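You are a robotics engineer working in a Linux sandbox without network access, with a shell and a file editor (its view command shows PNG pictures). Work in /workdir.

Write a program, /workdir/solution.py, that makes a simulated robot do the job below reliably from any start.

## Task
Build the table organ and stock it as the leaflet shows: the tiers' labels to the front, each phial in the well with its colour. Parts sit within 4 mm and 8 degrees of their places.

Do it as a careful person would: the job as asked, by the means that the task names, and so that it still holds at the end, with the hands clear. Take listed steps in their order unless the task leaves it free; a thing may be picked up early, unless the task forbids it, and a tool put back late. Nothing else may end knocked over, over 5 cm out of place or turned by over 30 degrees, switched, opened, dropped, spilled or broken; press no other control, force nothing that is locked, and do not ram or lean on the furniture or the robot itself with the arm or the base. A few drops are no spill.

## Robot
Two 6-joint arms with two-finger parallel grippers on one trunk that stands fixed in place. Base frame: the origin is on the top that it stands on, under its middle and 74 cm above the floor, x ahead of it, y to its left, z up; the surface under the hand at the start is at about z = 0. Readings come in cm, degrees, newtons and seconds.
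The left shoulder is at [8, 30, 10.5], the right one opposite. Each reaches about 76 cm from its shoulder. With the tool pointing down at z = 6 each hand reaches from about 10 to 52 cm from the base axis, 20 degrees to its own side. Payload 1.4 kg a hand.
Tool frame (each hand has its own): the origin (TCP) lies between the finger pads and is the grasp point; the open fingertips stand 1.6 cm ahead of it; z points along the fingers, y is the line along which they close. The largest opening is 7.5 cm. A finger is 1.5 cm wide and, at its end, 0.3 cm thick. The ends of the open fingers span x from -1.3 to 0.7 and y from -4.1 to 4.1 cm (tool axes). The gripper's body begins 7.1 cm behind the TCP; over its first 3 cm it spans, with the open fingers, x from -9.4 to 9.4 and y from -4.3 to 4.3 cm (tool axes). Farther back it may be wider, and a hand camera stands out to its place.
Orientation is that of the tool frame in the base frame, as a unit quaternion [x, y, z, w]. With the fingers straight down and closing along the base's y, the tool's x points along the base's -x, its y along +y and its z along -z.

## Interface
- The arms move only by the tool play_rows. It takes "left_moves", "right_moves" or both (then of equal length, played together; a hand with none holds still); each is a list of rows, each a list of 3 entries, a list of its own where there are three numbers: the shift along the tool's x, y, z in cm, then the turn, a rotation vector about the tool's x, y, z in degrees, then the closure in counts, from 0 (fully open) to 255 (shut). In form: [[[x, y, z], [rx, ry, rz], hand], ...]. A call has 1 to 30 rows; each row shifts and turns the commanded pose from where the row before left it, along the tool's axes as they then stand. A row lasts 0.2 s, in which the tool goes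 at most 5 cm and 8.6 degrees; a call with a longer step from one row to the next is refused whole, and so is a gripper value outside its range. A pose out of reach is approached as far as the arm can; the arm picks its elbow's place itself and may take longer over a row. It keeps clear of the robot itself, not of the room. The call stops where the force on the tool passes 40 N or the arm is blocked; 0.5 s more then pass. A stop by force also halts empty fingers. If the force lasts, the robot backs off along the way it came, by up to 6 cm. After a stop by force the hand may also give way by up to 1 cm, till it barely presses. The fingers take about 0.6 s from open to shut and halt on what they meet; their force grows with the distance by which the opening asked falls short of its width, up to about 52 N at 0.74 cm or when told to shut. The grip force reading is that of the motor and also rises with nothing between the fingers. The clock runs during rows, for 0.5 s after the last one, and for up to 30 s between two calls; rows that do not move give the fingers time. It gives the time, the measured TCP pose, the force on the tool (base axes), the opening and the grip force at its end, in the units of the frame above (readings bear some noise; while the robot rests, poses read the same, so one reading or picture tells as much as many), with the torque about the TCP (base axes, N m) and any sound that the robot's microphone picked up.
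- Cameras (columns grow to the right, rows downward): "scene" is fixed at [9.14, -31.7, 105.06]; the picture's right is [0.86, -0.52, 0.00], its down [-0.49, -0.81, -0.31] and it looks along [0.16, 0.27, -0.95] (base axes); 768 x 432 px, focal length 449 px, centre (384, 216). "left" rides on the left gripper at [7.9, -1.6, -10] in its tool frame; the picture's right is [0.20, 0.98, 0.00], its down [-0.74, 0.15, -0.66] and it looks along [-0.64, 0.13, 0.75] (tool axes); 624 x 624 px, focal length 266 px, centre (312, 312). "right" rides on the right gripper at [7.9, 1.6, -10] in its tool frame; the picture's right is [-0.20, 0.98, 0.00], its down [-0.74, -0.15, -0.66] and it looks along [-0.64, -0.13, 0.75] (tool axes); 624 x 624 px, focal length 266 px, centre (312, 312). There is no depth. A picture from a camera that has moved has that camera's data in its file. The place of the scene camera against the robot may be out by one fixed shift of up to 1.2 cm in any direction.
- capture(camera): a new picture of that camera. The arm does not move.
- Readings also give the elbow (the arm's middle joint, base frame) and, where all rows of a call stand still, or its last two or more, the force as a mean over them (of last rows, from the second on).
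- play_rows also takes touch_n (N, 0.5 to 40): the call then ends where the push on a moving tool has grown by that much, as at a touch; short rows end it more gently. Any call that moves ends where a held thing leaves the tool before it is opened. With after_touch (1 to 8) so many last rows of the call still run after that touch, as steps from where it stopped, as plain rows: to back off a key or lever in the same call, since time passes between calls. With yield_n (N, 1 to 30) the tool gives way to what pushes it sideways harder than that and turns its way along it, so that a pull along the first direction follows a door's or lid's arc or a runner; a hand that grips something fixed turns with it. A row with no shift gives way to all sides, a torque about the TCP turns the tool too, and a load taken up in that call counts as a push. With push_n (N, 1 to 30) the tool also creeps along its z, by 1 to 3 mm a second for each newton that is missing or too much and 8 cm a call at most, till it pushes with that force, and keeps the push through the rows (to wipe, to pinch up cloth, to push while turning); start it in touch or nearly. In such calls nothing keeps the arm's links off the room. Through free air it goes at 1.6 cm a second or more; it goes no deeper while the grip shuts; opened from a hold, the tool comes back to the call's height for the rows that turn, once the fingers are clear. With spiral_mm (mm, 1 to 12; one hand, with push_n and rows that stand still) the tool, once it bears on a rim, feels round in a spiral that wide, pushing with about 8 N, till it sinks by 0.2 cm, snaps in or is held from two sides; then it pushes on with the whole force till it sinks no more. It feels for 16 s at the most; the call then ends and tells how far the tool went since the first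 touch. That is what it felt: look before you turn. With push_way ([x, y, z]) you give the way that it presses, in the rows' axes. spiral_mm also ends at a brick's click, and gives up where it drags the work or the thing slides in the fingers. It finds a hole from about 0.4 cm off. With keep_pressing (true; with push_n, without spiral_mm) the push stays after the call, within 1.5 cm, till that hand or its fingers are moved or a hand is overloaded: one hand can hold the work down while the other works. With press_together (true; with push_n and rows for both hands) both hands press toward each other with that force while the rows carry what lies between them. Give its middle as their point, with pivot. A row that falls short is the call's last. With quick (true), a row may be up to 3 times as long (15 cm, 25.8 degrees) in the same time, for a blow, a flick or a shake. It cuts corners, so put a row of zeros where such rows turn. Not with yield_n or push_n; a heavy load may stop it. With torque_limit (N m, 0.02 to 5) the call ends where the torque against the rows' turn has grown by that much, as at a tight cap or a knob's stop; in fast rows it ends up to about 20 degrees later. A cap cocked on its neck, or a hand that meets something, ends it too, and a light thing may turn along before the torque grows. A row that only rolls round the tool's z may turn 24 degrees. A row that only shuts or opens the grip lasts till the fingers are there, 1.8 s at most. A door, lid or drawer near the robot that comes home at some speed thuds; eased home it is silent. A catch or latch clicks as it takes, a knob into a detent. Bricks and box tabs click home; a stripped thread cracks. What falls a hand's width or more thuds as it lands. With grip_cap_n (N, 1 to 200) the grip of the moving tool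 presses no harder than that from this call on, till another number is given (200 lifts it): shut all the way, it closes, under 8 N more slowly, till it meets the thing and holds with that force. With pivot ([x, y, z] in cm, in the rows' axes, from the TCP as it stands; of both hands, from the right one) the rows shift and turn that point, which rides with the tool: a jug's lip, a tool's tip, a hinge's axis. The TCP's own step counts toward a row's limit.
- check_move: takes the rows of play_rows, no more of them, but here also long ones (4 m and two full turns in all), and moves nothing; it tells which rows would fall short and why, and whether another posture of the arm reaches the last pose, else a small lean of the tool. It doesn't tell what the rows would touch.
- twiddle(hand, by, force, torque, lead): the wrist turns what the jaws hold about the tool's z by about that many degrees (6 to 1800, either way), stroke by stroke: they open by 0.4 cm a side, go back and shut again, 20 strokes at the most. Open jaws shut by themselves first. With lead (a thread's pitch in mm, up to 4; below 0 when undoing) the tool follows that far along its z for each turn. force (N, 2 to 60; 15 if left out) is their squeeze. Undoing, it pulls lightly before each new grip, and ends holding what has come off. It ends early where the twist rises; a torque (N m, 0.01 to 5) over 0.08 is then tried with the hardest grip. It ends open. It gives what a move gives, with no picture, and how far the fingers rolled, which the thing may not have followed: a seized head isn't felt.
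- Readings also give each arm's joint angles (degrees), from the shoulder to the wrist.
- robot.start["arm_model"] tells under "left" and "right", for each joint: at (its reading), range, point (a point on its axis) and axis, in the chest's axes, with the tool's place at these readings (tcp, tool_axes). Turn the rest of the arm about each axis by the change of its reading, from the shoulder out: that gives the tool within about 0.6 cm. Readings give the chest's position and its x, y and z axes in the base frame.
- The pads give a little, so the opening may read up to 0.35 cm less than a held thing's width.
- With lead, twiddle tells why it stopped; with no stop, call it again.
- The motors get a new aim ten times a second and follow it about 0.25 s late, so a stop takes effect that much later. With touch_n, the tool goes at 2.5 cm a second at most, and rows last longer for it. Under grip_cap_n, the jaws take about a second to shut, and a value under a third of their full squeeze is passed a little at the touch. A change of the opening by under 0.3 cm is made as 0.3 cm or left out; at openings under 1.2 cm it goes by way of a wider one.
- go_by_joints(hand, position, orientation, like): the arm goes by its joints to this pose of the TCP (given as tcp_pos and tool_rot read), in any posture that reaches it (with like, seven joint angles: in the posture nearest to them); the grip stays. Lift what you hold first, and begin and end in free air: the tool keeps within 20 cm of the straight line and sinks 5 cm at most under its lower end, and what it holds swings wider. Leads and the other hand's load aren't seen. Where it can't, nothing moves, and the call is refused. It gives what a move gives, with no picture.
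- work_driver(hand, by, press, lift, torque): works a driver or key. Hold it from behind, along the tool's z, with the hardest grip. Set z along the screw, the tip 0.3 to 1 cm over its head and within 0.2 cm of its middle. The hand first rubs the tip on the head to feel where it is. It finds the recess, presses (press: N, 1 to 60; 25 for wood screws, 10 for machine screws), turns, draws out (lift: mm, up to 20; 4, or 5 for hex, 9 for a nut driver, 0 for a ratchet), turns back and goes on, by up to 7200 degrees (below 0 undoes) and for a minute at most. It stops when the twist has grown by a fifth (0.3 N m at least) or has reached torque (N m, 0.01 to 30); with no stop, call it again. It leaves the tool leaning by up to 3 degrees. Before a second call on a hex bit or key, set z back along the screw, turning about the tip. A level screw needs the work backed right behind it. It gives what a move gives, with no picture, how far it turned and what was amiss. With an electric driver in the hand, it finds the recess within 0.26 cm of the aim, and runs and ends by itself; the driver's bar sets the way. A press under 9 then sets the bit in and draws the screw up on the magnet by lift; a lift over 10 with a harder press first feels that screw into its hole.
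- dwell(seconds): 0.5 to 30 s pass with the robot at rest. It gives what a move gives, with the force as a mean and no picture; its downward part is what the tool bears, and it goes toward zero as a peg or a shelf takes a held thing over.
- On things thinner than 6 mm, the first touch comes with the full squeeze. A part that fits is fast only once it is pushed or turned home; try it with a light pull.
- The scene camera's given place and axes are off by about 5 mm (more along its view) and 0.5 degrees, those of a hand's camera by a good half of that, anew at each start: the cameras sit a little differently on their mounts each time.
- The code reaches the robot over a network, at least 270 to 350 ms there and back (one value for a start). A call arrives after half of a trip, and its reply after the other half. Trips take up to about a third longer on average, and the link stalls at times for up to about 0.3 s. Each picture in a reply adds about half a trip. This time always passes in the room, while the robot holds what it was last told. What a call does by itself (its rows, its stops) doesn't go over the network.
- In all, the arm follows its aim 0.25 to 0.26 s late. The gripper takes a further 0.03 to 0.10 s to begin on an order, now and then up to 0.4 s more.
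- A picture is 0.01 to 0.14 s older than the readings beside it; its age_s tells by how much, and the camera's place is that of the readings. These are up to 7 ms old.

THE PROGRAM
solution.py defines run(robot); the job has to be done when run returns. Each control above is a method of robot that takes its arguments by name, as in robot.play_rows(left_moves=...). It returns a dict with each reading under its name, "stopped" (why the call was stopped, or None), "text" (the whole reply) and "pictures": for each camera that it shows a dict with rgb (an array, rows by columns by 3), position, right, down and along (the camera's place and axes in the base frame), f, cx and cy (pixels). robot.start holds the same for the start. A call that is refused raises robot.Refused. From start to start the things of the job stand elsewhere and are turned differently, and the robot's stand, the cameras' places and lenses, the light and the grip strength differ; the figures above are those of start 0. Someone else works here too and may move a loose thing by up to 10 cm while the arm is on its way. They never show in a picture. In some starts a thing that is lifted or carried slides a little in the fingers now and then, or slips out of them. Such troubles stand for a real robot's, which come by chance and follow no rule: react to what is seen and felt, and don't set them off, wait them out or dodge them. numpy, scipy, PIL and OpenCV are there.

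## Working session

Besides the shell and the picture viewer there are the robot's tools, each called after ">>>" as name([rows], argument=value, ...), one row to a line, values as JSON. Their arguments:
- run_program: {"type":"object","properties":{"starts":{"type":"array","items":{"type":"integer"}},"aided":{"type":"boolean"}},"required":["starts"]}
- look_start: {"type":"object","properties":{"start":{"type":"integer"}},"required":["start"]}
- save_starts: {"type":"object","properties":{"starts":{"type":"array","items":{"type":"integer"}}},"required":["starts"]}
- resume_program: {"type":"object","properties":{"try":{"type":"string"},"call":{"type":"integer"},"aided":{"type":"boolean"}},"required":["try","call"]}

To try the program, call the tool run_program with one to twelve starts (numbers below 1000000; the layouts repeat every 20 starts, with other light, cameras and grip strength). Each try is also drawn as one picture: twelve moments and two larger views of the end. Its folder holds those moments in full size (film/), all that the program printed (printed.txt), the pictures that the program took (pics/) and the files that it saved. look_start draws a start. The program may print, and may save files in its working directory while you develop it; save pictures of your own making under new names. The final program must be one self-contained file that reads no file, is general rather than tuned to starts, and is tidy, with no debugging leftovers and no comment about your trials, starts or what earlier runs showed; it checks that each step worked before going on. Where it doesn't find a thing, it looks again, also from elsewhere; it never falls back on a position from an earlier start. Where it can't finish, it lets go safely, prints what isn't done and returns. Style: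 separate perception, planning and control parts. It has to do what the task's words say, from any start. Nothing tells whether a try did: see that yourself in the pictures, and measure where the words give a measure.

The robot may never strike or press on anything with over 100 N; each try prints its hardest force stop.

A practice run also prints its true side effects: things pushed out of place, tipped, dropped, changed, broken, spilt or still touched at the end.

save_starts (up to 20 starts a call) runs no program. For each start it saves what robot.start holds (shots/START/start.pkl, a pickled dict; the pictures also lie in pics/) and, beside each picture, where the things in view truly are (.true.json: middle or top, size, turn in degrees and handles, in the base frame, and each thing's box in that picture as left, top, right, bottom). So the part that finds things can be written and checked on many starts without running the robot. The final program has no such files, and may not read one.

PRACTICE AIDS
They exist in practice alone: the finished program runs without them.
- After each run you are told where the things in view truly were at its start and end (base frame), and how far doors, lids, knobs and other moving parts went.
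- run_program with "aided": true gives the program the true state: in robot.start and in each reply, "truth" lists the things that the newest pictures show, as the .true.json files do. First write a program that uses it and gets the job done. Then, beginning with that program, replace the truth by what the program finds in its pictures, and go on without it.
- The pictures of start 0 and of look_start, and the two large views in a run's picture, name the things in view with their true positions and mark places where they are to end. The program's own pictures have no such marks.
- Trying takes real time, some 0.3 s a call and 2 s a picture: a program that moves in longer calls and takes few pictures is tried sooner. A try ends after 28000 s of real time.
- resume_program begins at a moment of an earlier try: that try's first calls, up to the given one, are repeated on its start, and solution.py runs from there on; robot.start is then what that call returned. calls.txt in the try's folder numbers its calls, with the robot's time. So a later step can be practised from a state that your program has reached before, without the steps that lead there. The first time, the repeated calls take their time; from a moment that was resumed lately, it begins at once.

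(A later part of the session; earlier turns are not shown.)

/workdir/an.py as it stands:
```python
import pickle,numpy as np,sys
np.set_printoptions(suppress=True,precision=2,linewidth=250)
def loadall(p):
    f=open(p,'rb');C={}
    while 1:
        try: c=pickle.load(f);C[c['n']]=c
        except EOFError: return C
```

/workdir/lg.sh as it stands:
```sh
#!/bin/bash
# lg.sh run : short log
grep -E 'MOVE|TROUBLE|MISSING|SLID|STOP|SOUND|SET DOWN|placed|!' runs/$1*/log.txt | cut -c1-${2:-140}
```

```bash
cd /workdir; for r in 016_start22 016_start40 016_start45; do echo == $r; ./lg.sh $r 170; done
```

```text
== 016_start22
 14   look l [0.72 0.88 0.09] [1.7  2.82 2.7 ] 3 head:48/90 base:46/34 whit:32/69! red :30/95! righ:46/171!
 16   look l [-0.29  0.1   0.1 ] [0.   0.14 0.45] 6 hear:53/102 whit:21/99! righ:48/253!
 18   look l [0.34 0.05 0.02] [-0.12 -0.05 -0.58] 5 leaf:48/48 red :34/89!
 21 MOVE right side right 0.94 final tilt 45 t=65
 25   look r [-0.11  0.03 -0.05] [-0.11  0.01  0.15] 9 cres:45/155!
 25 TROUBLE the crest isn't where it was
 25 MISSING ['crest']
 27   look r [-0.01 -0.02  0.1 ] [-0.06 -0.54  0.03] 5 leaf:53/98 hear:38/164! cres:38/326!
 27 MOVE right side right 0.94 final tilt 45 t=98
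 62   placed [ 0.09 -0.03 -0.03] [ 0.07 -0.51  0.2 ]
 62 MOVE left side left 0.94 final tilt 35 t=154
 99   placed [ 0.05 -0.    0.08] [ 0.32 -0.03 -0.2 ]
 99 MOVE crest right 0.72 [ 28.75 -63.18   0.13] tilt 30 t=210
125 MOVE crest right 0.72 [ 31.46 -62.9    0.13] tilt 30 t=257
153 MOVE crest right 0.72 [ 30.4  -61.85   0.13] tilt 30 t=294
165   SLID crest 0.58 0.6 [-0.19  0.02 -0.2   1.8   0.73 -0.47]
180 MOVE crest right 0.72 final tilt 50 t=330
194   SLID crest 0.68 0.71 [-0.22  0.1   0.1   0.03  0.27 -0.3 ]
211   SLID crest 0.62 0.69 [ 0.05 -0.    0.68 -6.68 -0.48  0.19]
212   SLID crest 0.22 0.69 [ 0.01 -0.4  -0.44  0.28  0.19  0.04]
214   SLID crest 0.49 0.69 [  0.02  -0.44   0.81 -10.82  -0.18  -0.21]
215   SLID crest 0.48 0.56 [ 0.06  0.22 -0.15  0.23 -0.59 -0.55]
217   SLID crest 0.46 0.69 [-0.02 -1.11 -0.53 -1.01  1.25 -0.35]
218   SLID crest 0.34 0.64 [ 0.01  0.11  0.67  0.79 -0.44  1.55]
219   SLID crest 0.53 0.72 [-0.05  0.69 -0.1  -0.46  0.03 -0.7 ]
220   look l [-0.    0.   -0.01] [-0.01 -0.01 -0.  ] 8 left:37/237! cres:72/97
220   SLID crest 0.51 0.67 [ 0.09 -0.3  -0.    0.76 -0.76 -0.15]
238   SLID crest 0.57 0.67 [-0.11  0.77  0.01 -1.61  0.89  0.53]
242   SLID crest 0.52 0.69 [ 0.03 -0.88 -0.49  1.41  0.07  0.21]
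243   SLID crest 0.35 0.73 [-0.01 -0.01  0.22  0.14 -0.16  0.34]
244   look r [-0.1  -0.09 -0.12] [-0.47  0.35 -0.09] 9 cres:73/64 yell:50/16 whit:51/64! left:33/289 pot:48/15
246   look l [-0. -0. -0.] [-0.01 -0.02 -0.02] 8 left:30/242! cres:70/96
247   look r [-0.01 -0.03  0.05] [-0.09 -0.04 -0.06] 13 cres:75/104 leaf:51/72 left:45/355! pot:4/12
247 TROUBLE the seat of the crest isn't where it was
248 TROUBLE there is no place to set the crest down
248 TROUBLE there is no place to set the crest down
248 TROUBLE there is no place to set the crest down
248 TROUBLE there is no place to set the crest down
248 TROUBLE there is no place to set the crest down
248 TROUBLE there is no place to set the crest down
248 TROUBLE there is no place to set the crest down
248 TROUBLE there is no place to set the crest down
248 TROUBLE there is no place to set the crest down
== 016_start40
 21 MOVE right side right 0.94 final tilt 45 t=66
 54   placed [ 0.06 -0.03 -0.  ] [ 0.02 -0.1   0.04]
 54 MOVE left side left 0.94 final tilt 35 t=127
 86   placed [0.09 0.01 0.07] [0.11 0.05 0.08]
 86 MOVE crest right 0.72 final tilt 45 t=176
101   SLID crest 0.64 0.72 [ 0.01 -0.05 -0.22  0.18 -0.26 -0.04]
114   SLID crest 0.53 0.67 [ 0.04 -0.17  0.38 -7.11 -0.31 -0.04]
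115   SLID crest 0.57 0.71 [-0.   -0.31 -0.24 -0.48  0.21  0.09]
117   SLID crest 0.43 0.7 [  0.03  -0.49   0.48 -10.19  -0.32  -0.11]
118   SLID crest 0.47 0.74 [-0.04 -0.24 -0.26 -0.66  0.13 -0.46]
120   SLID crest 0.65 0.67 [-0.04 -0.34 -0.48 -0.04  1.    0.04]
121   SLID crest 0.42 0.73 [-0.03  0.38  0.51  0.56 -0.14  0.19]
133   SLID crest 0.71 0.75 [ 0.   -0.03 -0.05  0.42 -0.24 -0.03]
134   look r [ 0.03 -0.04  0.07] [-0.16 -0.22  0.  ] 13 cres:75/51 yell:54/20 pink:49/20 left:38/286!
136   look l [ 0.   -0.   -0.01] [-0.01 -0.   -0.03] 8 left:42/194! cres:69/118
136   SLID crest 0.71 0.76 [-0.04 -0.07 -0.1  -0.11  0.16 -0.07]
137   look r [ 0.05 -0.04  0.05] [ 0.09 -0.19 -0.1 ] 12 cres:76/46 yell:46/16 left:35/270!
140   look l [ 0.   -0.    0.01] [-0.01  0.   -0.  ] 8 left:34/199!
141   look r [-0.06  0.05  0.  ] [0.04 0.14 0.12] 14 left:34/214!
141   placed [-0.1   0.27  0.59] [ 3.35 -1.89 -0.1 ]
141 MISSING ['left side']
144 MOVE crest right 0.72 final tilt 45 t=278
147   look r [ 0.05 -0.09  0.04] [-0.17 -0.19 -0.22] 14 righ:55/21 left:40/243!
147 TROUBLE the left side isn't where it was
147 MISSING ['left side']
150   look l [0.02 0.03 0.01] [ 0.09 -0.06  0.14] 9 left:44/203!
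150 MISSING ['left side']
152 MOVE crest right 0.72 final tilt 45 t=304
155   look r [ 0.   -0.01  0.01] [ 0.05 -0.02 -0.  ] 14 left:41/238!
155 TROUBLE the left side isn't where it was
155 MISSING ['left side']
158   look l [0.   0.02 0.01] [ 0.01 -0.03 -0.02] 12 left:43/231!
158 MOVE left side right 0.94 final tilt 45 t=326
161   look r [ 0.02 -0.02 -0.07] [-0.16  0.11  0.02] 10 left:33/291!
161 TROUBLE the left side isn't where it was
161 MISSING ['left side']
163   look r [-0.02 -0.03  0.01] [-0.07  0.02  0.08] 15 left:41/176!
163 MISSING ['left side']
165   look r [-0.04  0.04  0.  ] [ 0.08 -0.01  0.3 ] 15 left:38/193!
165 MISSING ['left side']
168   look l [ 0.   -0.   -0.01] [0.04 0.06 0.02] 14 left:40/263!
168 MOVE left side left 0.94 final tilt 45 t=354
203   look l [ 0.08  0.06 -0.08] [ 0.19 -0.03  0.27] 6 righ:41/154 cres:44/195!
203   placed [0.06 0.02 0.05] [ 0.12 -0.34  0.01]
203 MISSING ['crest']
205   look l [ 0.01 -0.04  0.01] [-0.15 -0.02  0.03] 8 cres:18/66! pot:42/13
205 MISSING ['crest']
207   look l [ 0.02  0.03 -0.03] [ 0.08  0.   -0.03] 8 cres:41/81!
207 MISSING ['crest']
210   look r [ 0.05 -0.03 -0.01] [-0.05 -0.09 -0.32] 8 cres:41/180!
210 MISSING ['crest']
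212   look r [-0.04 -0.01  0.02] [-0.26  0.04 -0.07] 8 cres:21/30!
212 MISSING ['crest']
215 MISSING ['crest']
218   look r [-0.    0.01  0.04] [ 0.11 -0.15 -0.07] 16 cres:53/109!
218 MISSING ['crest']
221   look l [0.   0.01 0.02] [ 0.01 -0.02 -0.14] 14 leaf:45/56 cres:33/105! pot:54/70
221 MISSING ['crest']
223   look l [ 0.01 -0.01  0.02] [ 0.02 -0.08  0.13] 12 cres:43/79!
223 MISSING ['crest']
226   look r [-0.01  0.01  0.  ] [0.05 0.03 0.12] 8 cres:44/64!
226 MOVE crest right 0.72 final tilt 60 t=500
232   look r [ 0. -0.  0.] [-0.01 -0.    0.  ] 0 cres:40/178!
233 TROUBLE the crest isn't where it was
233 MISSING ['crest']
235   look r [ 0.01 -0.02 -0.  ] [-0.06 -0.03  0.01] 0 cres:13/257!
235 MISSING ['crest']
237   look r [-0.  0. -0.] [0.   0.   0.01] 0 cres:6/194!
237 MISSING ['crest']
239   look r [-0.  0.  0.] [ 0. -0.  0.] 0 cres:8/219!
239 MISSING ['crest']
241   look r [-0.  0.  0.] [ 0. -0.  0.] 0 cres:12/173!
241 MISSING ['crest']
243   look r [-0.05 -0.01  0.01] [-0.3   0.13 -0.01] 1 boar:24/113 cres:19/164!
243 MISSING ['crest']
245   look r [0.01 0.01 0.01] [ 0.03 -0.05 -0.  ] 0 boar:39/21 cres:16/163!
245 MISSING ['crest']
247   look r [-0.04  0.01  0.02] [ 0.04  0.02 -0.15] 5 cres:4/203!
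247 MISSING ['crest']
249   look r [ 0.01  0.02 -0.  ] [ 0.13 -0.06  0.13] 3 cres:36/64!
249 MISSING ['crest']
251   look r [ 0.02 -0.01  0.01] [-0.12  0.04 -0.13] 5 cres:31/122!
251 MISSING ['crest']
253   look r [ 0.01 -0.02 -0.01] [ 0.07 -0.05  0.15] 7 cres:4/250!
253 MISSING ['crest']
255 MISSING ['crest']
257   look r [ 0.03  0.01 -0.01] [ 0.01 -0.14  0.01] 7 cres:5/48!
257 MISSING ['crest']
259 MISSING ['crest']
262   look l [ 0.    0.   -0.06] [ 0.12 -0.01 -0.11] 7 cres:54/57!
262 TROUBLE the crest isn't to be found
262 MISSING ['crest']
265   look r [ 0.01  0.01 -0.  ] [ 0.03  0.01 -0.04] 0 cres:4/190!
265 MISSING ['crest']
267   look r [ 0.01  0.   -0.  ] [ 0.02  0.   -0.03] 0 cres:12/318!
267 MISSING ['crest']
269   look r [ 0. -0. -0.] [ 0.  0. -0.] 0 cres:16/260!
269 MISSING ['crest']
271   look r [-0.01 -0.01  0.  ] [-0.09  0.09 -0.04] 2 boar:25/104 cres:10/288!
271 MISSING ['crest']
273   look r [0.01 0.   0.  ] [ 0.02 -0.02  0.02] 0 cres:15/240!
273 MISSING ['crest']
275   look r [ 0.   -0.01  0.  ] [-0.05 -0.   -0.  ] 1 boar:8/55 cres:23/246!
275 MISSING ['crest']
277   look r [ 0.01  0.01 -0.  ] [ 0.08  0.06 -0.14] 5 cres:32/158!
277 MISSING ['crest']
279   look r [-0.01  0.05  0.03] [ 0.12 -0.12  0.23] 3 cres:46/100!
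279 MISSING ['crest']
281   look r [-0.02 -0.12 -0.01] [-0.32  0.07 -0.21] 3 cres:50/22!
281 MISSING ['crest']
283   look r [-0.02  0.05 -0.02] [0.2  0.11 0.12] 3 cres:48/25!
283 MISSING ['crest']
285 MISSING ['crest']
287   look r [-0.03  0.01  0.01] [ 0.08 -0.02  0.21] 6 cres:42/32!
287 MISSING ['crest']
289   look r [0.05 0.03 0.05] [ 0.16 -0.66 -0.23] 7 cres:8/112!
289 MISSING ['crest']
291 TROUBLE the crest isn't to be found
291 MISSING ['crest']
293   look r [-0.   -0.01 -0.  ] [-0.01  0.01 -0.05] 0 cres:9/212!
293 MISSING ['crest']
295   look r [-0.  0. -0.] [-0.    0.   -0.01] 0 cres:10/338!
295 MISSING ['crest']
297   look r [-0.02 -0.02  0.  ] [-0.1   0.13 -0.05] 1 boar:34/100 cres:11/331!
297 MOVE crest right 0.72 final tilt 60 t=726
301 TROUBLE the crest doesn't lie as it seemed to
301 MOVE crest right 0.72 final tilt 50 t=739
305   look r [-0.02  0.01 -0.01] [0.03 0.07 0.02] 1 cres:18/262!
305 TROUBLE the crest isn't where it was
305 MISSING ['crest']
307   look r [0.05 0.05 0.05] [-0.   -0.12  0.03] 6 cres:43/278!
307 MISSING ['crest']
309   look r [-0.   -0.04 -0.01] [-0.12  0.11  0.05] 7 cres:39/170!
309 MISSING ['crest']
311   look r [-0.03 -0.02  0.01] [ 0.07  0.06 -0.16] 6 cres:47/120!
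311 MISSING ['crest']
313 MISSING ['crest']
315   look r [ 0.05  0.02 -0.03] [ 0.14 -0.1   0.17] 12 cres:45/64!
315 MISSING ['crest']
317 MISSING ['crest']
319 MISSING ['crest']
321   look r [-0.03  0.04  0.02] [0.1  0.02 0.19] 5 righ:35/202 cres:36/127!
321 MISSING ['crest']
323 MISSING ['crest']
325 MISSING ['crest']
328   look l [ 0.01 -0.    0.  ] [-0.05  0.06  0.05] 8 cres:13/15!
328 MISSING ['crest']
331   look r [ 0.01 -0.04  0.04] [-0.06 -0.13 -0.07] 4 cres:35/227!
331 MOVE crest right 0.72 final tilt 60 t=837
335   look r [ 0.01  0.05 -0.01] [ 0.1  -0.02  0.02] 1 cres:44/244!
335 TROUBLE the crest isn't where it was
335 MISSING ['crest']
337 MOVE crest right 4.3 final tilt 90 t=855
339   look r [-0.01  0.03  0.04] [ 0.06 -0.13  0.15] 1 cres:40/277!
339 TROUBLE the crest isn't where it was
339 MISSING ['crest']
341 MISSING ['crest']
343   look r [0.01 0.02 0.  ] [ 0.06 -0.05  0.22] 2 boar:44/43 cres:53/155!
343 MISSING ['crest']
345   look r [-0.02 -0.01  0.03] [-0.09 -0.02 -0.19] 5 cres:43/127!
345 MISSING ['crest']
347 MISSING ['crest']
349 MOVE crest right 4.3 final tilt 90 t=887
351   look r [ 0.01 -0.01  0.05] [ 0.17  0.09 -0.07] 1 cres:39/275!
351 TROUBLE the crest isn't where it was
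== 016_start45
 21 MOVE right side right 0.94 final tilt 45 t=65
 56   placed [ 0.07 -0.04 -0.01] [-0.24 -0.34  0.15]
 56 MOVE left side left 0.94 final tilt 35 t=129
 90   placed [0.05 0.01 0.05] [ 0.23 -0.06  0.19]
 90 MOVE crest right 0.72 final tilt 40 t=180
 93   look r [0.01 0.03 0.04] [ 0.06 -0.1  -0.02] 8 head:25/302!
 93 TROUBLE the head tier isn't where it was
 93 MISSING ['head tier']
 95   look r [-0.04 -0.   -0.01] [0.14 0.11 0.18] 7 head:28/371!
 95 MOVE crest right 0.72 final tilt 40 t=191
122   SLID crest 0.58 0.67 [-0.01 -0.08 -0.   -0.09 -0.33  0.52]
124   SLID crest 0.68 0.71 [-0.03  0.14 -0.33 -0.45  0.79  0.24]
125   SLID crest 0.53 0.68 [ 0.01 -0.14  0.34  0.48 -0.77 -0.19]
136   SLID crest 0.69 0.71 [-0.03 -0.04 -0.27 -0.44  0.82  0.32]
137   SLID crest 0.57 0.68 [-0.02  0.03  0.33  0.84 -0.85  0.02]
147   SLID crest 0.59 0.68 [ 0.   -0.12 -0.05  0.01 -0.25  0.42]
150   SLID crest 0.66 0.68 [-0.02  0.04  0.18  0.93 -0.07  0.19]
163   SLID crest 0.69 0.71 [-0.03  0.04 -0.26 -0.38  0.71  0.46]
164   SLID crest 0.63 0.68 [ 0.01 -0.05  0.28  0.57 -0.79 -0.27]
176   SLID crest 0.59 0.68 [ 0.01 -0.09 -0.09 -0.01 -0.24  0.32]
178   SLID crest 0.68 0.71 [-0.03 -0.01 -0.34 -0.35  0.92  0.24]
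179   SLID crest 0.51 0.67 [-0.    0.02  0.37  0.52 -0.92 -0.07]
188   SLID crest 0.63 0.68 [ 0.01 -0.09 -0.1  -0.14 -0.17  0.32]
190 TROUBLE the crest doesn't go in
191 SET DOWN 65 [ 29.22 -28.44   1.18]
206 MOVE crest right 0.72 final tilt 40 t=359
235   SLID crest 0.65 0.71 [ 0.02  0.    0.4  -5.42 -0.11  0.31]
236   SLID crest 0.4 0.64 [-0.05 -0.31 -0.07  0.58 -0.16  0.34]
240   SLID crest 0.46 0.7 [-0.07 -0.26 -0.4  -4.46  1.19  0.14]
241   SLID crest 0.39 0.62 [ 0.1   0.18  0.25  0.47 -0.27 -0.18]
267   placed [ 0.07 -0.19 -0.05] [0.15 0.27 0.06]
267 MOVE head tier right 0.8 final tilt 10 t=452
297   placed [ 0.01 -0.03  0.03] [ 0.27  0.48 -0.29]
297 MOVE heart tier right 4.55 [ 31.48 -33.86   1.16] tilt 10 t=504
324 MOVE heart tier right 2.1 final tilt 20 t=545
356   placed [-0.04  0.01  0.05] [-0.03 -0.03  0.19]
356 MOVE base tier right 2.1 final tilt 20 t=594
384   placed [-0.06 -0.    0.05] [-0.14 -0.53 -0.12]
384 MOVE green phial right 2.65 final tilt 35 t=639
407   SLID green phial 0.67 0.68 [-0.03 -0.02 -0.01 -0.23  0.4  -0.02]
415   placed [0.06 0.01 0.08] [-0.   -0.82 -0.17]
415 MOVE orange phial right 2.65 final tilt 30 t=690
430   SLID orange phial 0.67 0.7 [-0.09 -0.16  0.17  2.89  0.2  -0.  ]
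445   placed [0.01 0.07 0.06] [-0.16 -0.61  0.02]
445 MOVE yellow phial right 2.65 final tilt 30 t=737
472   placed [ 0.02 -0.06  0.06] [-0.18 -0.41 -0.18]
472 MOVE white phial right 2.65 final tilt 30 t=782
501   placed [0.01 0.   0.09] [ 0.21 -0.96 -0.2 ]
501 MOVE purple phial right 2.65 final tilt 35 t=828
522   SLID purple phial 0.69 0.71 [-0.13  0.03  0.14  0.11 -2.58 -0.01]
530   SLID purple phial 0.67 0.68 [ 0.    0.01  0.   -0.05  0.02  0.03]
534   placed [-0.09 -0.05  0.1 ] [-0.07  0.8   0.22]
534 MOVE pink phial left 2.65 final tilt 30 t=879
560   placed [-0.11 -0.03  0.04] [-0.04 -0.41 -0.1 ]
560 MOVE red phial right 2.65 final tilt 30 t=920
592   placed [-0.09  0.04  0.1 ] [0.4  1.43 0.  ]
592 MOVE blue phial left 2.65 final tilt 30 t=975
626   placed [-0.02 -0.    0.06] [-0.05 -0.08  0.09]
626 MOVE brown phial left 2.65 final tilt 25 t=1026
653   placed [-0.08  0.    0.06] [ 0.01 -0.04 -0.03]
653 MOVE pot left 2.7 final tilt 25 t=1067
667   SLID pot 0.64 0.71 [-0.61  0.1   3.68  1.11  5.67 -0.04]
668 TROUBLE the pot has slid in the fingers
668 TROUBLE there is no place to set the pot down
668 TROUBLE there is no place to set the pot down
668 TROUBLE there is no place to set the pot down
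668 TROUBLE there is no place to set the pot down
668 TROUBLE there is no place to set the pot down
668 TROUBLE there is no place to set the pot down
668 TROUBLE there is no place to set the pot down
668 TROUBLE there is no place to set the pot down
668 TROUBLE there is no place to set the pot down
```

```bash
cd /workdir && for r in 016_start43 016_start47 016_start56; do echo == $r; ./lg.sh $r 170 | grep -v placed; done
```

```text
== 016_start43
 21 MISSING ['brown phial']
 23   look r [-0.03  0.08  0.07] [-0.02  0.16 -0.16] 12 head:22/297! purp:54/14
 23 MOVE right side right 0.94 final tilt 45 t=84
 59 MOVE left side left 0.94 final tilt 35 t=143
 92 MOVE crest right 0.72 final tilt 35 t=193
134 MOVE head tier right 0.8 final tilt 10 t=258
152   STOP stopped in row 8 (right hand): the held thing left the tool; the commanded pose is now the measured one
153 TROUBLE the head tier slipped out of the hand
155 MISSING ['head tier']
157 MISSING ['head tier']
161 MOVE head tier right 2.1 final tilt 25 t=312
190 MOVE heart tier right 2.1 final tilt 20 t=360
219 MOVE base tier right 2.1 final tilt 20 t=408
249 MOVE green phial left 2.65 final tilt 50 t=458
252   look l [ 0.19 -0.04  0.03] [ 0.21 -0.37 -0.21] 17 oran:50/44 purp:25/112!
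252 TROUBLE the purple phial isn't where it was
252 MISSING ['purple phial']
254   look l [-0.03 -0.07 -0.04] [0.13 0.16 0.44] 12 purp:47/84!
254 MOVE green phial left 2.65 final tilt 55 t=472
279 MOVE orange phial right 2.65 final tilt 30 t=515
307 MOVE yellow phial right 2.65 final tilt 30 t=565
337 MOVE white phial right 2.65 final tilt 30 t=611
368 MOVE purple phial right 2.65 final tilt 35 t=660
397 MOVE pink phial left 2.65 final tilt 30 t=706
427 MOVE red phial right 2.65 final tilt 30 t=753
462 MOVE blue phial left 2.65 final tilt 30 t=811
492 MOVE brown phial left 2.65 final tilt 25 t=859
522 MOVE pot left 2.7 final tilt 25 t=905
544   SLID pot 0.62 0.64 [-0.04  0.01  0.01  0.17  0.33 -0.01]
547   SLID pot 0.62 0.63 [-0.01  0.   -0.01  0.    0.38 -0.  ]
== 016_start47
 21 MOVE right side right 0.94 final tilt 45 t=65
 55 MOVE left side left 0.94 final tilt 35 t=135
 89 MOVE crest right 0.72 final tilt 45 t=189
123   SLID crest 0.51 0.56 [ 0.01 -0.07 -0.18 -1.5   1.09 -0.15]
126   SLID crest 0.51 0.56 [ 0.03 -0.02 -0.09 -1.28  0.5  -0.09]
131 MOVE head tier right 0.8 final tilt 15 t=257
160 MOVE heart tier right 2.1 final tilt 20 t=310
189 MOVE base tier right 2.1 final tilt 20 t=361
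220 MOVE green phial left 2.65 final tilt 40 t=411
249 MOVE orange phial left 2.65 final tilt 30 t=463
275 MOVE yellow phial left 2.65 final tilt 30 t=507
304 MOVE white phial left 2.65 final tilt 30 t=555
334 MOVE purple phial left 2.65 final tilt 25 t=602
364 MOVE pink phial left 2.65 final tilt 30 t=651
394 MOVE red phial right 2.65 final tilt 35 t=698
420   SLID red phial 0.5 0.63 [ 0.2   0.08 -0.16  0.25 -0.48 -0.  ]
436 MOVE blue phial left 2.65 final tilt 30 t=767
466 MOVE brown phial left 2.65 final tilt 30 t=820
494 MOVE pot left 2.7 final tilt 25 t=865
== 016_start56
 21 MOVE right side right 0.94 final tilt 45 t=65
 52 MOVE left side left 0.94 final tilt 35 t=129
 89 MOVE crest right 0.72 final tilt 45 t=184
123   SLID crest 0.62 0.65 [-0.04 -0.05  0.07  0.39 -0.04  0.39]
127   SLID crest 0.53 0.73 [-0.05 -0.18 -0.11 -4.29  0.48  0.09]
133   look r [-0.01  0.03 -0.01] [0.06 0.05 0.02] 13 cres:40/228! pot:30/15
133 MISSING ['crest']
136 MISSING ['crest']
139 MOVE head tier right 0.8 final tilt 15 t=275
169 MOVE heart tier right 2.1 final tilt 20 t=321
202 MOVE base tier right 2.1 final tilt 20 t=378
231 MOVE green phial left 2.65 final tilt 45 t=426
269 MOVE orange phial right 2.65 final tilt 35 t=484
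295   look r [-0.01 -0.01  0.  ] [ 0.01  0.07 -0.02] 11 oran:69/52 pot:49/46!
301 MISSING ['pot']
304 MOVE yellow phial left 2.65 final tilt 35 t=549
332 MOVE white phial right 2.65 final tilt 30 t=592
339   look r [-0.    0.04  0.04] [ 0.15 -0.08 -0.04] 6 pot:45/59!
340 TROUBLE the pot isn't where it was
340 MISSING ['pot']
342 MOVE white phial right 2.65 final tilt 30 t=614
348   look r [-0.    0.03  0.04] [ 0.13 -0.06 -0.01] 6 pot:40/59!
349 TROUBLE the pot isn't where it was
349 MISSING ['pot']
352 MOVE white phial right 2.65 final tilt 25 t=636
365   look r [-0.02  0.04 -0.01] [0.08 0.01 0.04] 6 pot:46/55!
366 TROUBLE the pot isn't where it was
366 MISSING ['pot']
369 MOVE white phial right 2.65 final tilt 30 t=673
374   look r [ 0.01 -0.02 -0.02] [-0.04  0.02 -0.03] 6 pot:47/55!
374 TROUBLE the pot isn't where it was
374 MISSING ['pot']
377 MOVE white phial left 2.65 final tilt 35 t=696
409 MOVE purple phial left 2.65 final tilt 30 t=743
440 MOVE pink phial left 2.65 final tilt 30 t=791
471 MOVE red phial right 2.65 final tilt 30 t=837
503 MOVE blue phial left 2.65 final tilt 30 t=892
532 MOVE brown phial left 2.65 final tilt 30 t=937
564 MOVE pot left 2.7 [29.36 16.27  2.55] tilt 100 t=985
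579   SLID pot 0.55 0.66 [-0.02  0.   -0.25  3.62 -0.91 -0.34]
592 MOVE pot left 2.7 [36.1  29.86  1.12] tilt 55 t=1033
608   SLID pot 0.68 0.71 [ 0.06  0.13  0.07  4.29 -1.12 -0.34]
623 MOVE pot left 2.7 final tilt 25 t=1083
640   SLID pot 0.72 0.73 [-0.04  0.    0.03  0.16 -0.19 -0.  ]
```

```bash
cd /workdir && awk '$1>=86 && $1<=143' runs/016_start40/log.txt | cut -c1-200
```

```text
 86   look l [ 0.03 -0.02 -0.03] [-0.03 -0.05  0.11] 8 
 86   placed [0.09 0.01 0.07] [0.11 0.05 0.08]
 86 MOVE crest right 0.72 final tilt 45 t=176
 89   look r [-0.02  0.05  0.03] [ 0.04 -0.04 -0.05] 9 
 91   look r [-0.05  0.03 -0.  ] [-0.02 -0.03  0.21] 8 
 93   look r [ 0.   -0.02  0.02] [-0.05 -0.03 -0.06] 8 
 96   look r [ 0.01 -0.01 -0.  ] [-0.04 -0.    0.05] 8 
 96   before grip [ 0.03 -0.01  0.06]
 97   width 0.72 0.72
100   look r [-0.04 -0.02 -0.02] [-0.05  0.14 -0.08] 8 cres:72/182
100   in hand [-0.03  0.02 -0.05] [0.04 0.03 0.23] 0.72
101   SLID crest 0.64 0.72 [ 0.01 -0.05 -0.22  0.18 -0.26 -0.04]
102   look r [-0.04 -0.03  0.03] [ 0.3  -0.12 -0.25] 15 cres:72/188
105   look l [-0.04  0.05  0.06] [ 0.11 -0.11 -0.06] 9 cres:70/118
106   look r [-0.05 -0.02 -0.01] [-0.05  0.1  -0.  ] 15 cres:73/182
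107   hover (0, 0) [0.24 0.05 2.79 0.23 0.05 2.85] [ 0.24 -6.91  0.03] [-1.4 -0.3 -1.7]
109     push False [-0.35 -0.07 -0.21] [ 0.7 -1.   4.5]
110     push False [-0.33  0.06 -0.17] [3.2 1.4 4.6]
111     push False [-0.34 -0.07 -0.2 ] [-0.8  0.1  3.9]
112     push False [-0.26 -0.18 -0.16] [3.4 0.3 7.1]
113     push False [-0.16 -0.18 -0.11] [3.9 0.4 7. ]
114   entry [-0.2  -0.02  1.25 -0.26 -0.02  1.13] [-0.41  0.39  0.17] [2.  0.7 5.7]
114   SLID crest 0.53 0.67 [ 0.04 -0.17  0.38 -7.11 -0.31 -0.04]
115   look l [-0.01  0.02  0.01] [ 0.01  0.06 -0.03] 9 cres:67/114
115   SLID crest 0.57 0.71 [-0.   -0.31 -0.24 -0.48  0.21  0.09]
116   look r [ 0.15  0.06 -0.06] [ 0.14 -0.27  0.03] 15 cres:71/128
116   entered [ 0.05 -0.26  2.51  0.02 -0.43  0.13] [-7.77 -0.02  0.09] [2.  0.7 5.7]
117     push False [ 0.08 -0.47 -0.86] [ 3.4  1.  10.9]
117   SLID crest 0.43 0.7 [  0.03  -0.49   0.48 -10.19  -0.32  -0.11]
118   look l [-0.01  0.01  0.01] [ 0.01 -0.   -0.01] 9 cres:70/113
118   SLID crest 0.47 0.74 [-0.04 -0.24 -0.26 -0.66  0.13 -0.46]
119   look r [0.08 0.06 0.12] [ 0.32 -0.39  0.11] 15 cres:74/55
119   down [ 0.01 -0.06  2.46  0.09 -0.23  0.01] [-7.98 -1.46 -0.17] [ 3.4  1.  10.9]
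120   SLID crest 0.65 0.67 [-0.04 -0.34 -0.48 -0.04  1.    0.04]
121   look l [ 0.  0. -0.] [ 0.01  0.01 -0.01] 8 left:30/207 cres:67/109
121   SLID crest 0.42 0.73 [-0.03  0.38  0.51  0.56 -0.14  0.19]
122   look r [-0.23 -0.01 -0.16] [-0.26  0.81  0.13] 16 cres:73/62
126   hover (0, 0) [ 0.22 -0.03  2.87  0.26 -0.03  2.74] [-0.32 -7.   -0.13] [0.5 0.  0.2]
127     push False [-0.1   0.03 -0.17] [-0.2  0.6  0.8]
129     push False [-0.28 -0.08 -0.24] [ 1.  -0.1  0.8]
132   entry [-0.16  0.01  1.34 -0.12  0.01  1.31] [-0.08 -0.06 -0.13] [-2.7  0.2 -1. ]
133   look l [-0. -0. -0.] [-0.    0.01 -0.02] 8 left:36/205 cres:68/118
133   SLID crest 0.71 0.75 [ 0.   -0.03 -0.05  0.42 -0.24 -0.03]
134   look r [ 0.03 -0.04  0.07] [-0.16 -0.22  0.  ] 13 cres:75/51 yell:54/20 pink:49/20 left:38/286!
134   entered [-0.04 -0.03  1.4  -0.   -0.03  1.32] [-0.25 -0.87 -0.13] [-2.7  0.2 -1. ]
135     push False [ 0.02 -0.47 -0.81] [ 1.5 -0.3  4.6]
136   look l [ 0.   -0.   -0.01] [-0.01 -0.   -0.03] 8 left:42/194! cres:69/118
136   SLID crest 0.71 0.76 [-0.04 -0.07 -0.1  -0.11  0.16 -0.07]
137   look r [ 0.05 -0.04  0.05] [ 0.09 -0.19 -0.1 ] 12 cres:76/46 yell:46/16 left:35/270!
137   down [0.04 0.39 0.44 0.17 0.37 1.22] [ 2.56 -0.83 -0.46] [ 1.5 -0.3  4.6]
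140   look l [ 0.   -0.    0.01] [-0.01  0.   -0.  ] 8 left:34/199!
141   look r [-0.06  0.05  0.  ] [0.04 0.14 0.12] 14 left:34/214!
141   placed [-0.1   0.27  0.59] [ 3.35 -1.89 -0.1 ]
141 MISSING ['left side']
```

```bash
cd /workdir && awk '$1>=195 && $1<=247' runs/016_start22/log.txt | cut -c1-200; cat ov.py cl.py
```

```text
195   look r [ 0.01 -0.03  0.01] [-0.07 -0.02  0.01] 2 cres:71/87 boar:39/51
195   in hand [ 0.1  -0.02 -0.28] [0.29 0.51 0.12] 0.71
198   look r [-0.12  0.05  0.07] [ 0.28  0.32 -0.16] 13 cres:67/89
201   look l [-0.12  0.04  0.05] [ 0.07 -0.27 -0.11] 9 cres:70/100
202   look r [-0.05 -0.   -0.  ] [ 0.03  0.17 -0.01] 13 cres:70/87
204   hover (0, 0) [0.25 0.01 2.83 0.23 0.01 2.79] [-0.03 -7.15  0.05] [-1.3 -0.2 -0.8]
206     push False [-0.39  0.   -0.22] [1.4 0.2 4.2]
207     push False [-0.24 -0.11 -0.14] [-0.7 -0.5  1.4]
208     push False [-0.27 -0.03 -0.21] [0.1 0.1 5.9]
209     push False [-0.27 -0.07 -0.15] [2.1 0.5 7. ]
210     push False [-0.12 -0.14 -0.11] [ 1.6 -0.4  5.5]
211   entry [-0.23 -0.1   1.25 -0.2  -0.1   1.07] [-0.61  0.49 -0.09] [1.  0.9 3.5]
211   SLID crest 0.62 0.69 [ 0.05 -0.    0.68 -6.68 -0.48  0.19]
212   look l [-0.01  0.01 -0.01] [ 0.02  0.01 -0.02] 9 cres:69/98
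212   SLID crest 0.22 0.69 [ 0.01 -0.4  -0.44  0.28  0.19  0.04]
213   look r [0.16 0.06 0.05] [ 0.17 -0.54  0.1 ] 13 cres:69/75 righ:33/15
213   entered [ 0.05 -0.36  2.54  0.04 -0.48  0.48] [-6.71 -0.37  0.08] [1.  0.9 3.5]
214     push False [ 0.14 -0.48 -0.76] [ 4.1 -0.6  9.8]
214   SLID crest 0.49 0.69 [  0.02  -0.44   0.81 -10.82  -0.18  -0.21]
215   look l [-0.01  0.   -0.  ] [-0.   -0.02 -0.01] 9 cres:69/99
215   SLID crest 0.48 0.56 [ 0.06  0.22 -0.15  0.23 -0.59 -0.55]
216   look r [0.12 0.02 0.03] [ 0.18 -0.32 -0.04] 14 cres:56/61 plin:51/84
216   down [0.06 0.36 2.55 0.21 0.19 0.18] [-7.72 -1.7  -0.39] [ 4.1 -0.6  9.8]
217   SLID crest 0.46 0.69 [-0.02 -1.11 -0.53 -1.01  1.25 -0.35]
218   look l [-0.    0.   -0.01] [-0. -0. -0.] 8 left:36/226 cres:69/86
218   SLID crest 0.34 0.64 [ 0.01  0.11  0.67  0.79 -0.44  1.55]
219   look r [-0.25 -0.01 -0.18] [-0.28  0.9   0.05] 14 cres:64/97 leaf:52/79
219   SLID crest 0.53 0.72 [-0.05  0.69 -0.1  -0.46  0.03 -0.7 ]
220   look l [-0.    0.   -0.01] [-0.01 -0.01 -0.  ] 8 left:37/237! cres:72/97
220   SLID crest 0.51 0.67 [ 0.09 -0.3  -0.    0.76 -0.76 -0.15]
221   look r [ 0.01  0.02 -0.03] [0.01 0.03 0.02] 14 cres:67/94 leaf:50/80
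227   hover (0, 0) [0.31 0.01 2.87 0.27 0.01 2.84] [ 0.06 -7.27  0.11] [ 0.5 -0.2  0.6]
229     push False [-0.21 -0.1  -0.03] [2.  0.7 0.5]
230     push False [-0.07  0.03 -0.11] [ 2.7 -0.2  0.2]
231     push False [-0.05 -0.07 -0.13] [ 2.3 -0.8  0.8]
232     push False [-0.1  -0.1  -0.12] [-0.4  0.8 -0.1]
233     push False [ 0.02 -0.08 -0.16] [0.6 0.5 0. ]
234     push False [ 0.02 -0.15 -0.11] [ 3.  -0.2  2.8]
235     push False [ 0.19 -0.11 -0.3 ] [-1.2  1.1  2.4]
236     push False [ 0.07 -0.07 -0.24] [-0.6  0.4  4.1]
237     push False [ 0.1  -0.11 -0.17] [ 1.  -0.6  6.4]
237   entry [-0.17  0.17  1.44 -0.24  0.17  1.75] [1.02 0.49 0.22] [ 1.  -0.6  6.4]
238   look l [-0.01 -0.   -0.01] [-0.01  0.01 -0.02] 8 left:37/221 cres:69/101
238   SLID crest 0.57 0.67 [-0.11  0.77  0.01 -1.61  0.89  0.53]
239   look r [0.14 0.12 0.13] [ 0.55 -0.45  0.07] 11 cres:67/72 yell:54/21 pink:47/12 left:34/298 pot:43/12
239   entered [ 0.1   1.36  1.78 -0.29  1.34  2.15] [1.17 1.38 1.29] [ 1.  -0.6  6.4]
240     push True [ 0.17 -1.08 -1.94] [0.  2.3 1.9]
241     push True [ 0.13 -0.94 -1.75] [-1.6  0.3 -0.2]
242     push True [ 0.15 -0.89 -1.74] [-1.8  0.7 -1.1]
242   SLID crest 0.52 0.69 [ 0.03 -0.88 -0.49  1.41  0.07  0.21]
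243   look l [ 0. -0. -0.] [-0.01 -0.01 -0.02] 8 left:35/222 cres:69/95
243   SLID crest 0.35 0.73 [-0.01 -0.01  0.22  0.14 -0.16  0.34]
244   look r [-0.1  -0.09 -0.12] [-0.47  0.35 -0.09] 9 cres:73/64 yell:50/16 whit:51/64! left:33/289 pot:48/15
244   down [ 0.21  0.3   0.17 -0.43  0.17  2.11] [ 6.38 -1.44  2.01] [-1.8  0.7 -1.1]
246   look l [-0. -0. -0.] [-0.01 -0.02 -0.02] 8 left:30/242! cres:70/96
247   look r [-0.01 -0.03  0.05] [-0.09 -0.04 -0.06] 13 cres:75/104 leaf:51/72 left:45/355! pot:4/12
247 TROUBLE the seat of the crest isn't where it was
# ov.py run scale cols n[:x0,y0,x1,y1]...  overlay of the estimate (rotated pictures)
from an import *
import glob,json
exec(open('dev_solution.py').read())
log=lambda *a:0
def view_of(run,L,n):
    fs=sorted([f for f in glob.glob(run+'/pics/*.png') if '/000_' not in f],key=lambda f:int(f.split('/')[-1].split('_')[0]))
    k=L[n]['cap']-1 if 'cap' in L[n] else sorted(L).index(n)+7
    return cv2.imread(fs[k])[:,:,::-1]
ST=pickle.load(open('shots/0/start.pkl','rb'))
NM=lambda k:k if k in KIT else k+' tier' if k+' tier' in KIT else k+' phial'
def scene(run,L,n):
    l=L[n];w=World(ST);a=w.arms[l['arm']=='right'];a.joints=a.seen_at=l['joints'];a.errors=l['errors'].copy();a.width=l['width']
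    if 'mount' in l: a.mount=l['mount']
    o=w.arms[l['arm']!='right'];o.joints=l.get('other',o.linkage.backward(tool_pose((25,-33*o.sign,22),0,20)))
    o.errors=next((L[m]['errors'] for m in sorted(L,key=lambda m:abs(m-n)) if L[m]['arm']!=l['arm']),o.errors)
    p=Picture(view_of(run,L,n),a);p.camera=l['camera']
    for k,T in l['poses'].items(): w[NM(k)].local=T
    return w,a,p
def overlay(w,p,sc,crop=None,dots=True):
    im=cv2.resize(p.rgb.astype(np.uint8)[:,:,::-1],None,fx=sc,fy=sc,interpolation=cv2.INTER_CUBIC)
    for t in w.known() if dots else []:
        P,D=w.samples(p,t)
        for u in p.project(carry(t.pose,P)): cv2.circle(im,tuple(np.round(((u+.5)*sc-.5)*8).astype(int)),int(6+3*sc),(255,255,0),-1,cv2.LINE_AA,3)
    im=im[::-1,::-1]
    if crop: x0,y0,x1,y1=(int(c*sc) for c in crop);im=im[y0:y1,x0:x1]
    return im.copy()
def montage(ims,cols,out='v/a.png'):
    h=max(i.shape[0] for i in ims);w=max(i.shape[1] for i in ims);ims=[cv2.copyMakeBorder(i,0,h-i.shape[0],0,w-i.shape[1],0) for i in ims]
    while len(ims)%cols: ims.append(np.zeros_like(ims[0]))
    cv2.imwrite(out,np.vstack([np.hstack(ims[k:k+cols]) for k in range(0,len(ims),cols)]))
if __name__=='__main__':
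    run=glob.glob(f'runs/{sys.argv[1]}*')[0];L=loadall(run+'/looks.pkl');sc=float(sys.argv[2]);ims=[]
    for s in sys.argv[4:]:
        dots=not s.startswith('r');s=s.lstrip('r');n=int(s.split(':')[0]);crop=list(map(int,s.split(':')[1].split(','))) if ':' in s else (0,190,624,624)
        w,a,p=scene(run,L,n);im=overlay(w,p,sc,crop,dots);cv2.putText(im,str(n),(3,18),0,.7,(0,255,255),2);ims.append(im)
    montage(ims,int(sys.argv[3]))
# cl.py run from to : calls
from an import *
import glob
C=loadall(glob.glob(f'runs/{sys.argv[1]}*')[0]+'/calls.pkl')
for n,c in C.items():
    if int(sys.argv[2])<=n<=int(sys.argv[3]):
        r=c['reply'];a=c['arm'];print(n,a[0],round(r['t'],1),len(c['rows']),np.sum([x[0] for x in c['rows']],0),c['options'],r[a+'_tcp_pos'],r[a+'_ft_force'],r[a+'_gripper_width'],r[a+'_grip_force'],(r['stopped'] or '')[:90])
```

```bash
cd /workdir && export OMP_NUM_THREADS=1 && python ov.py 016_start40 1.3 2 r105:0,0,624,624 r106:0,0,624,624 r115:0,0,624,624 r116:0,0,624,624
```

```text
(no output)
```

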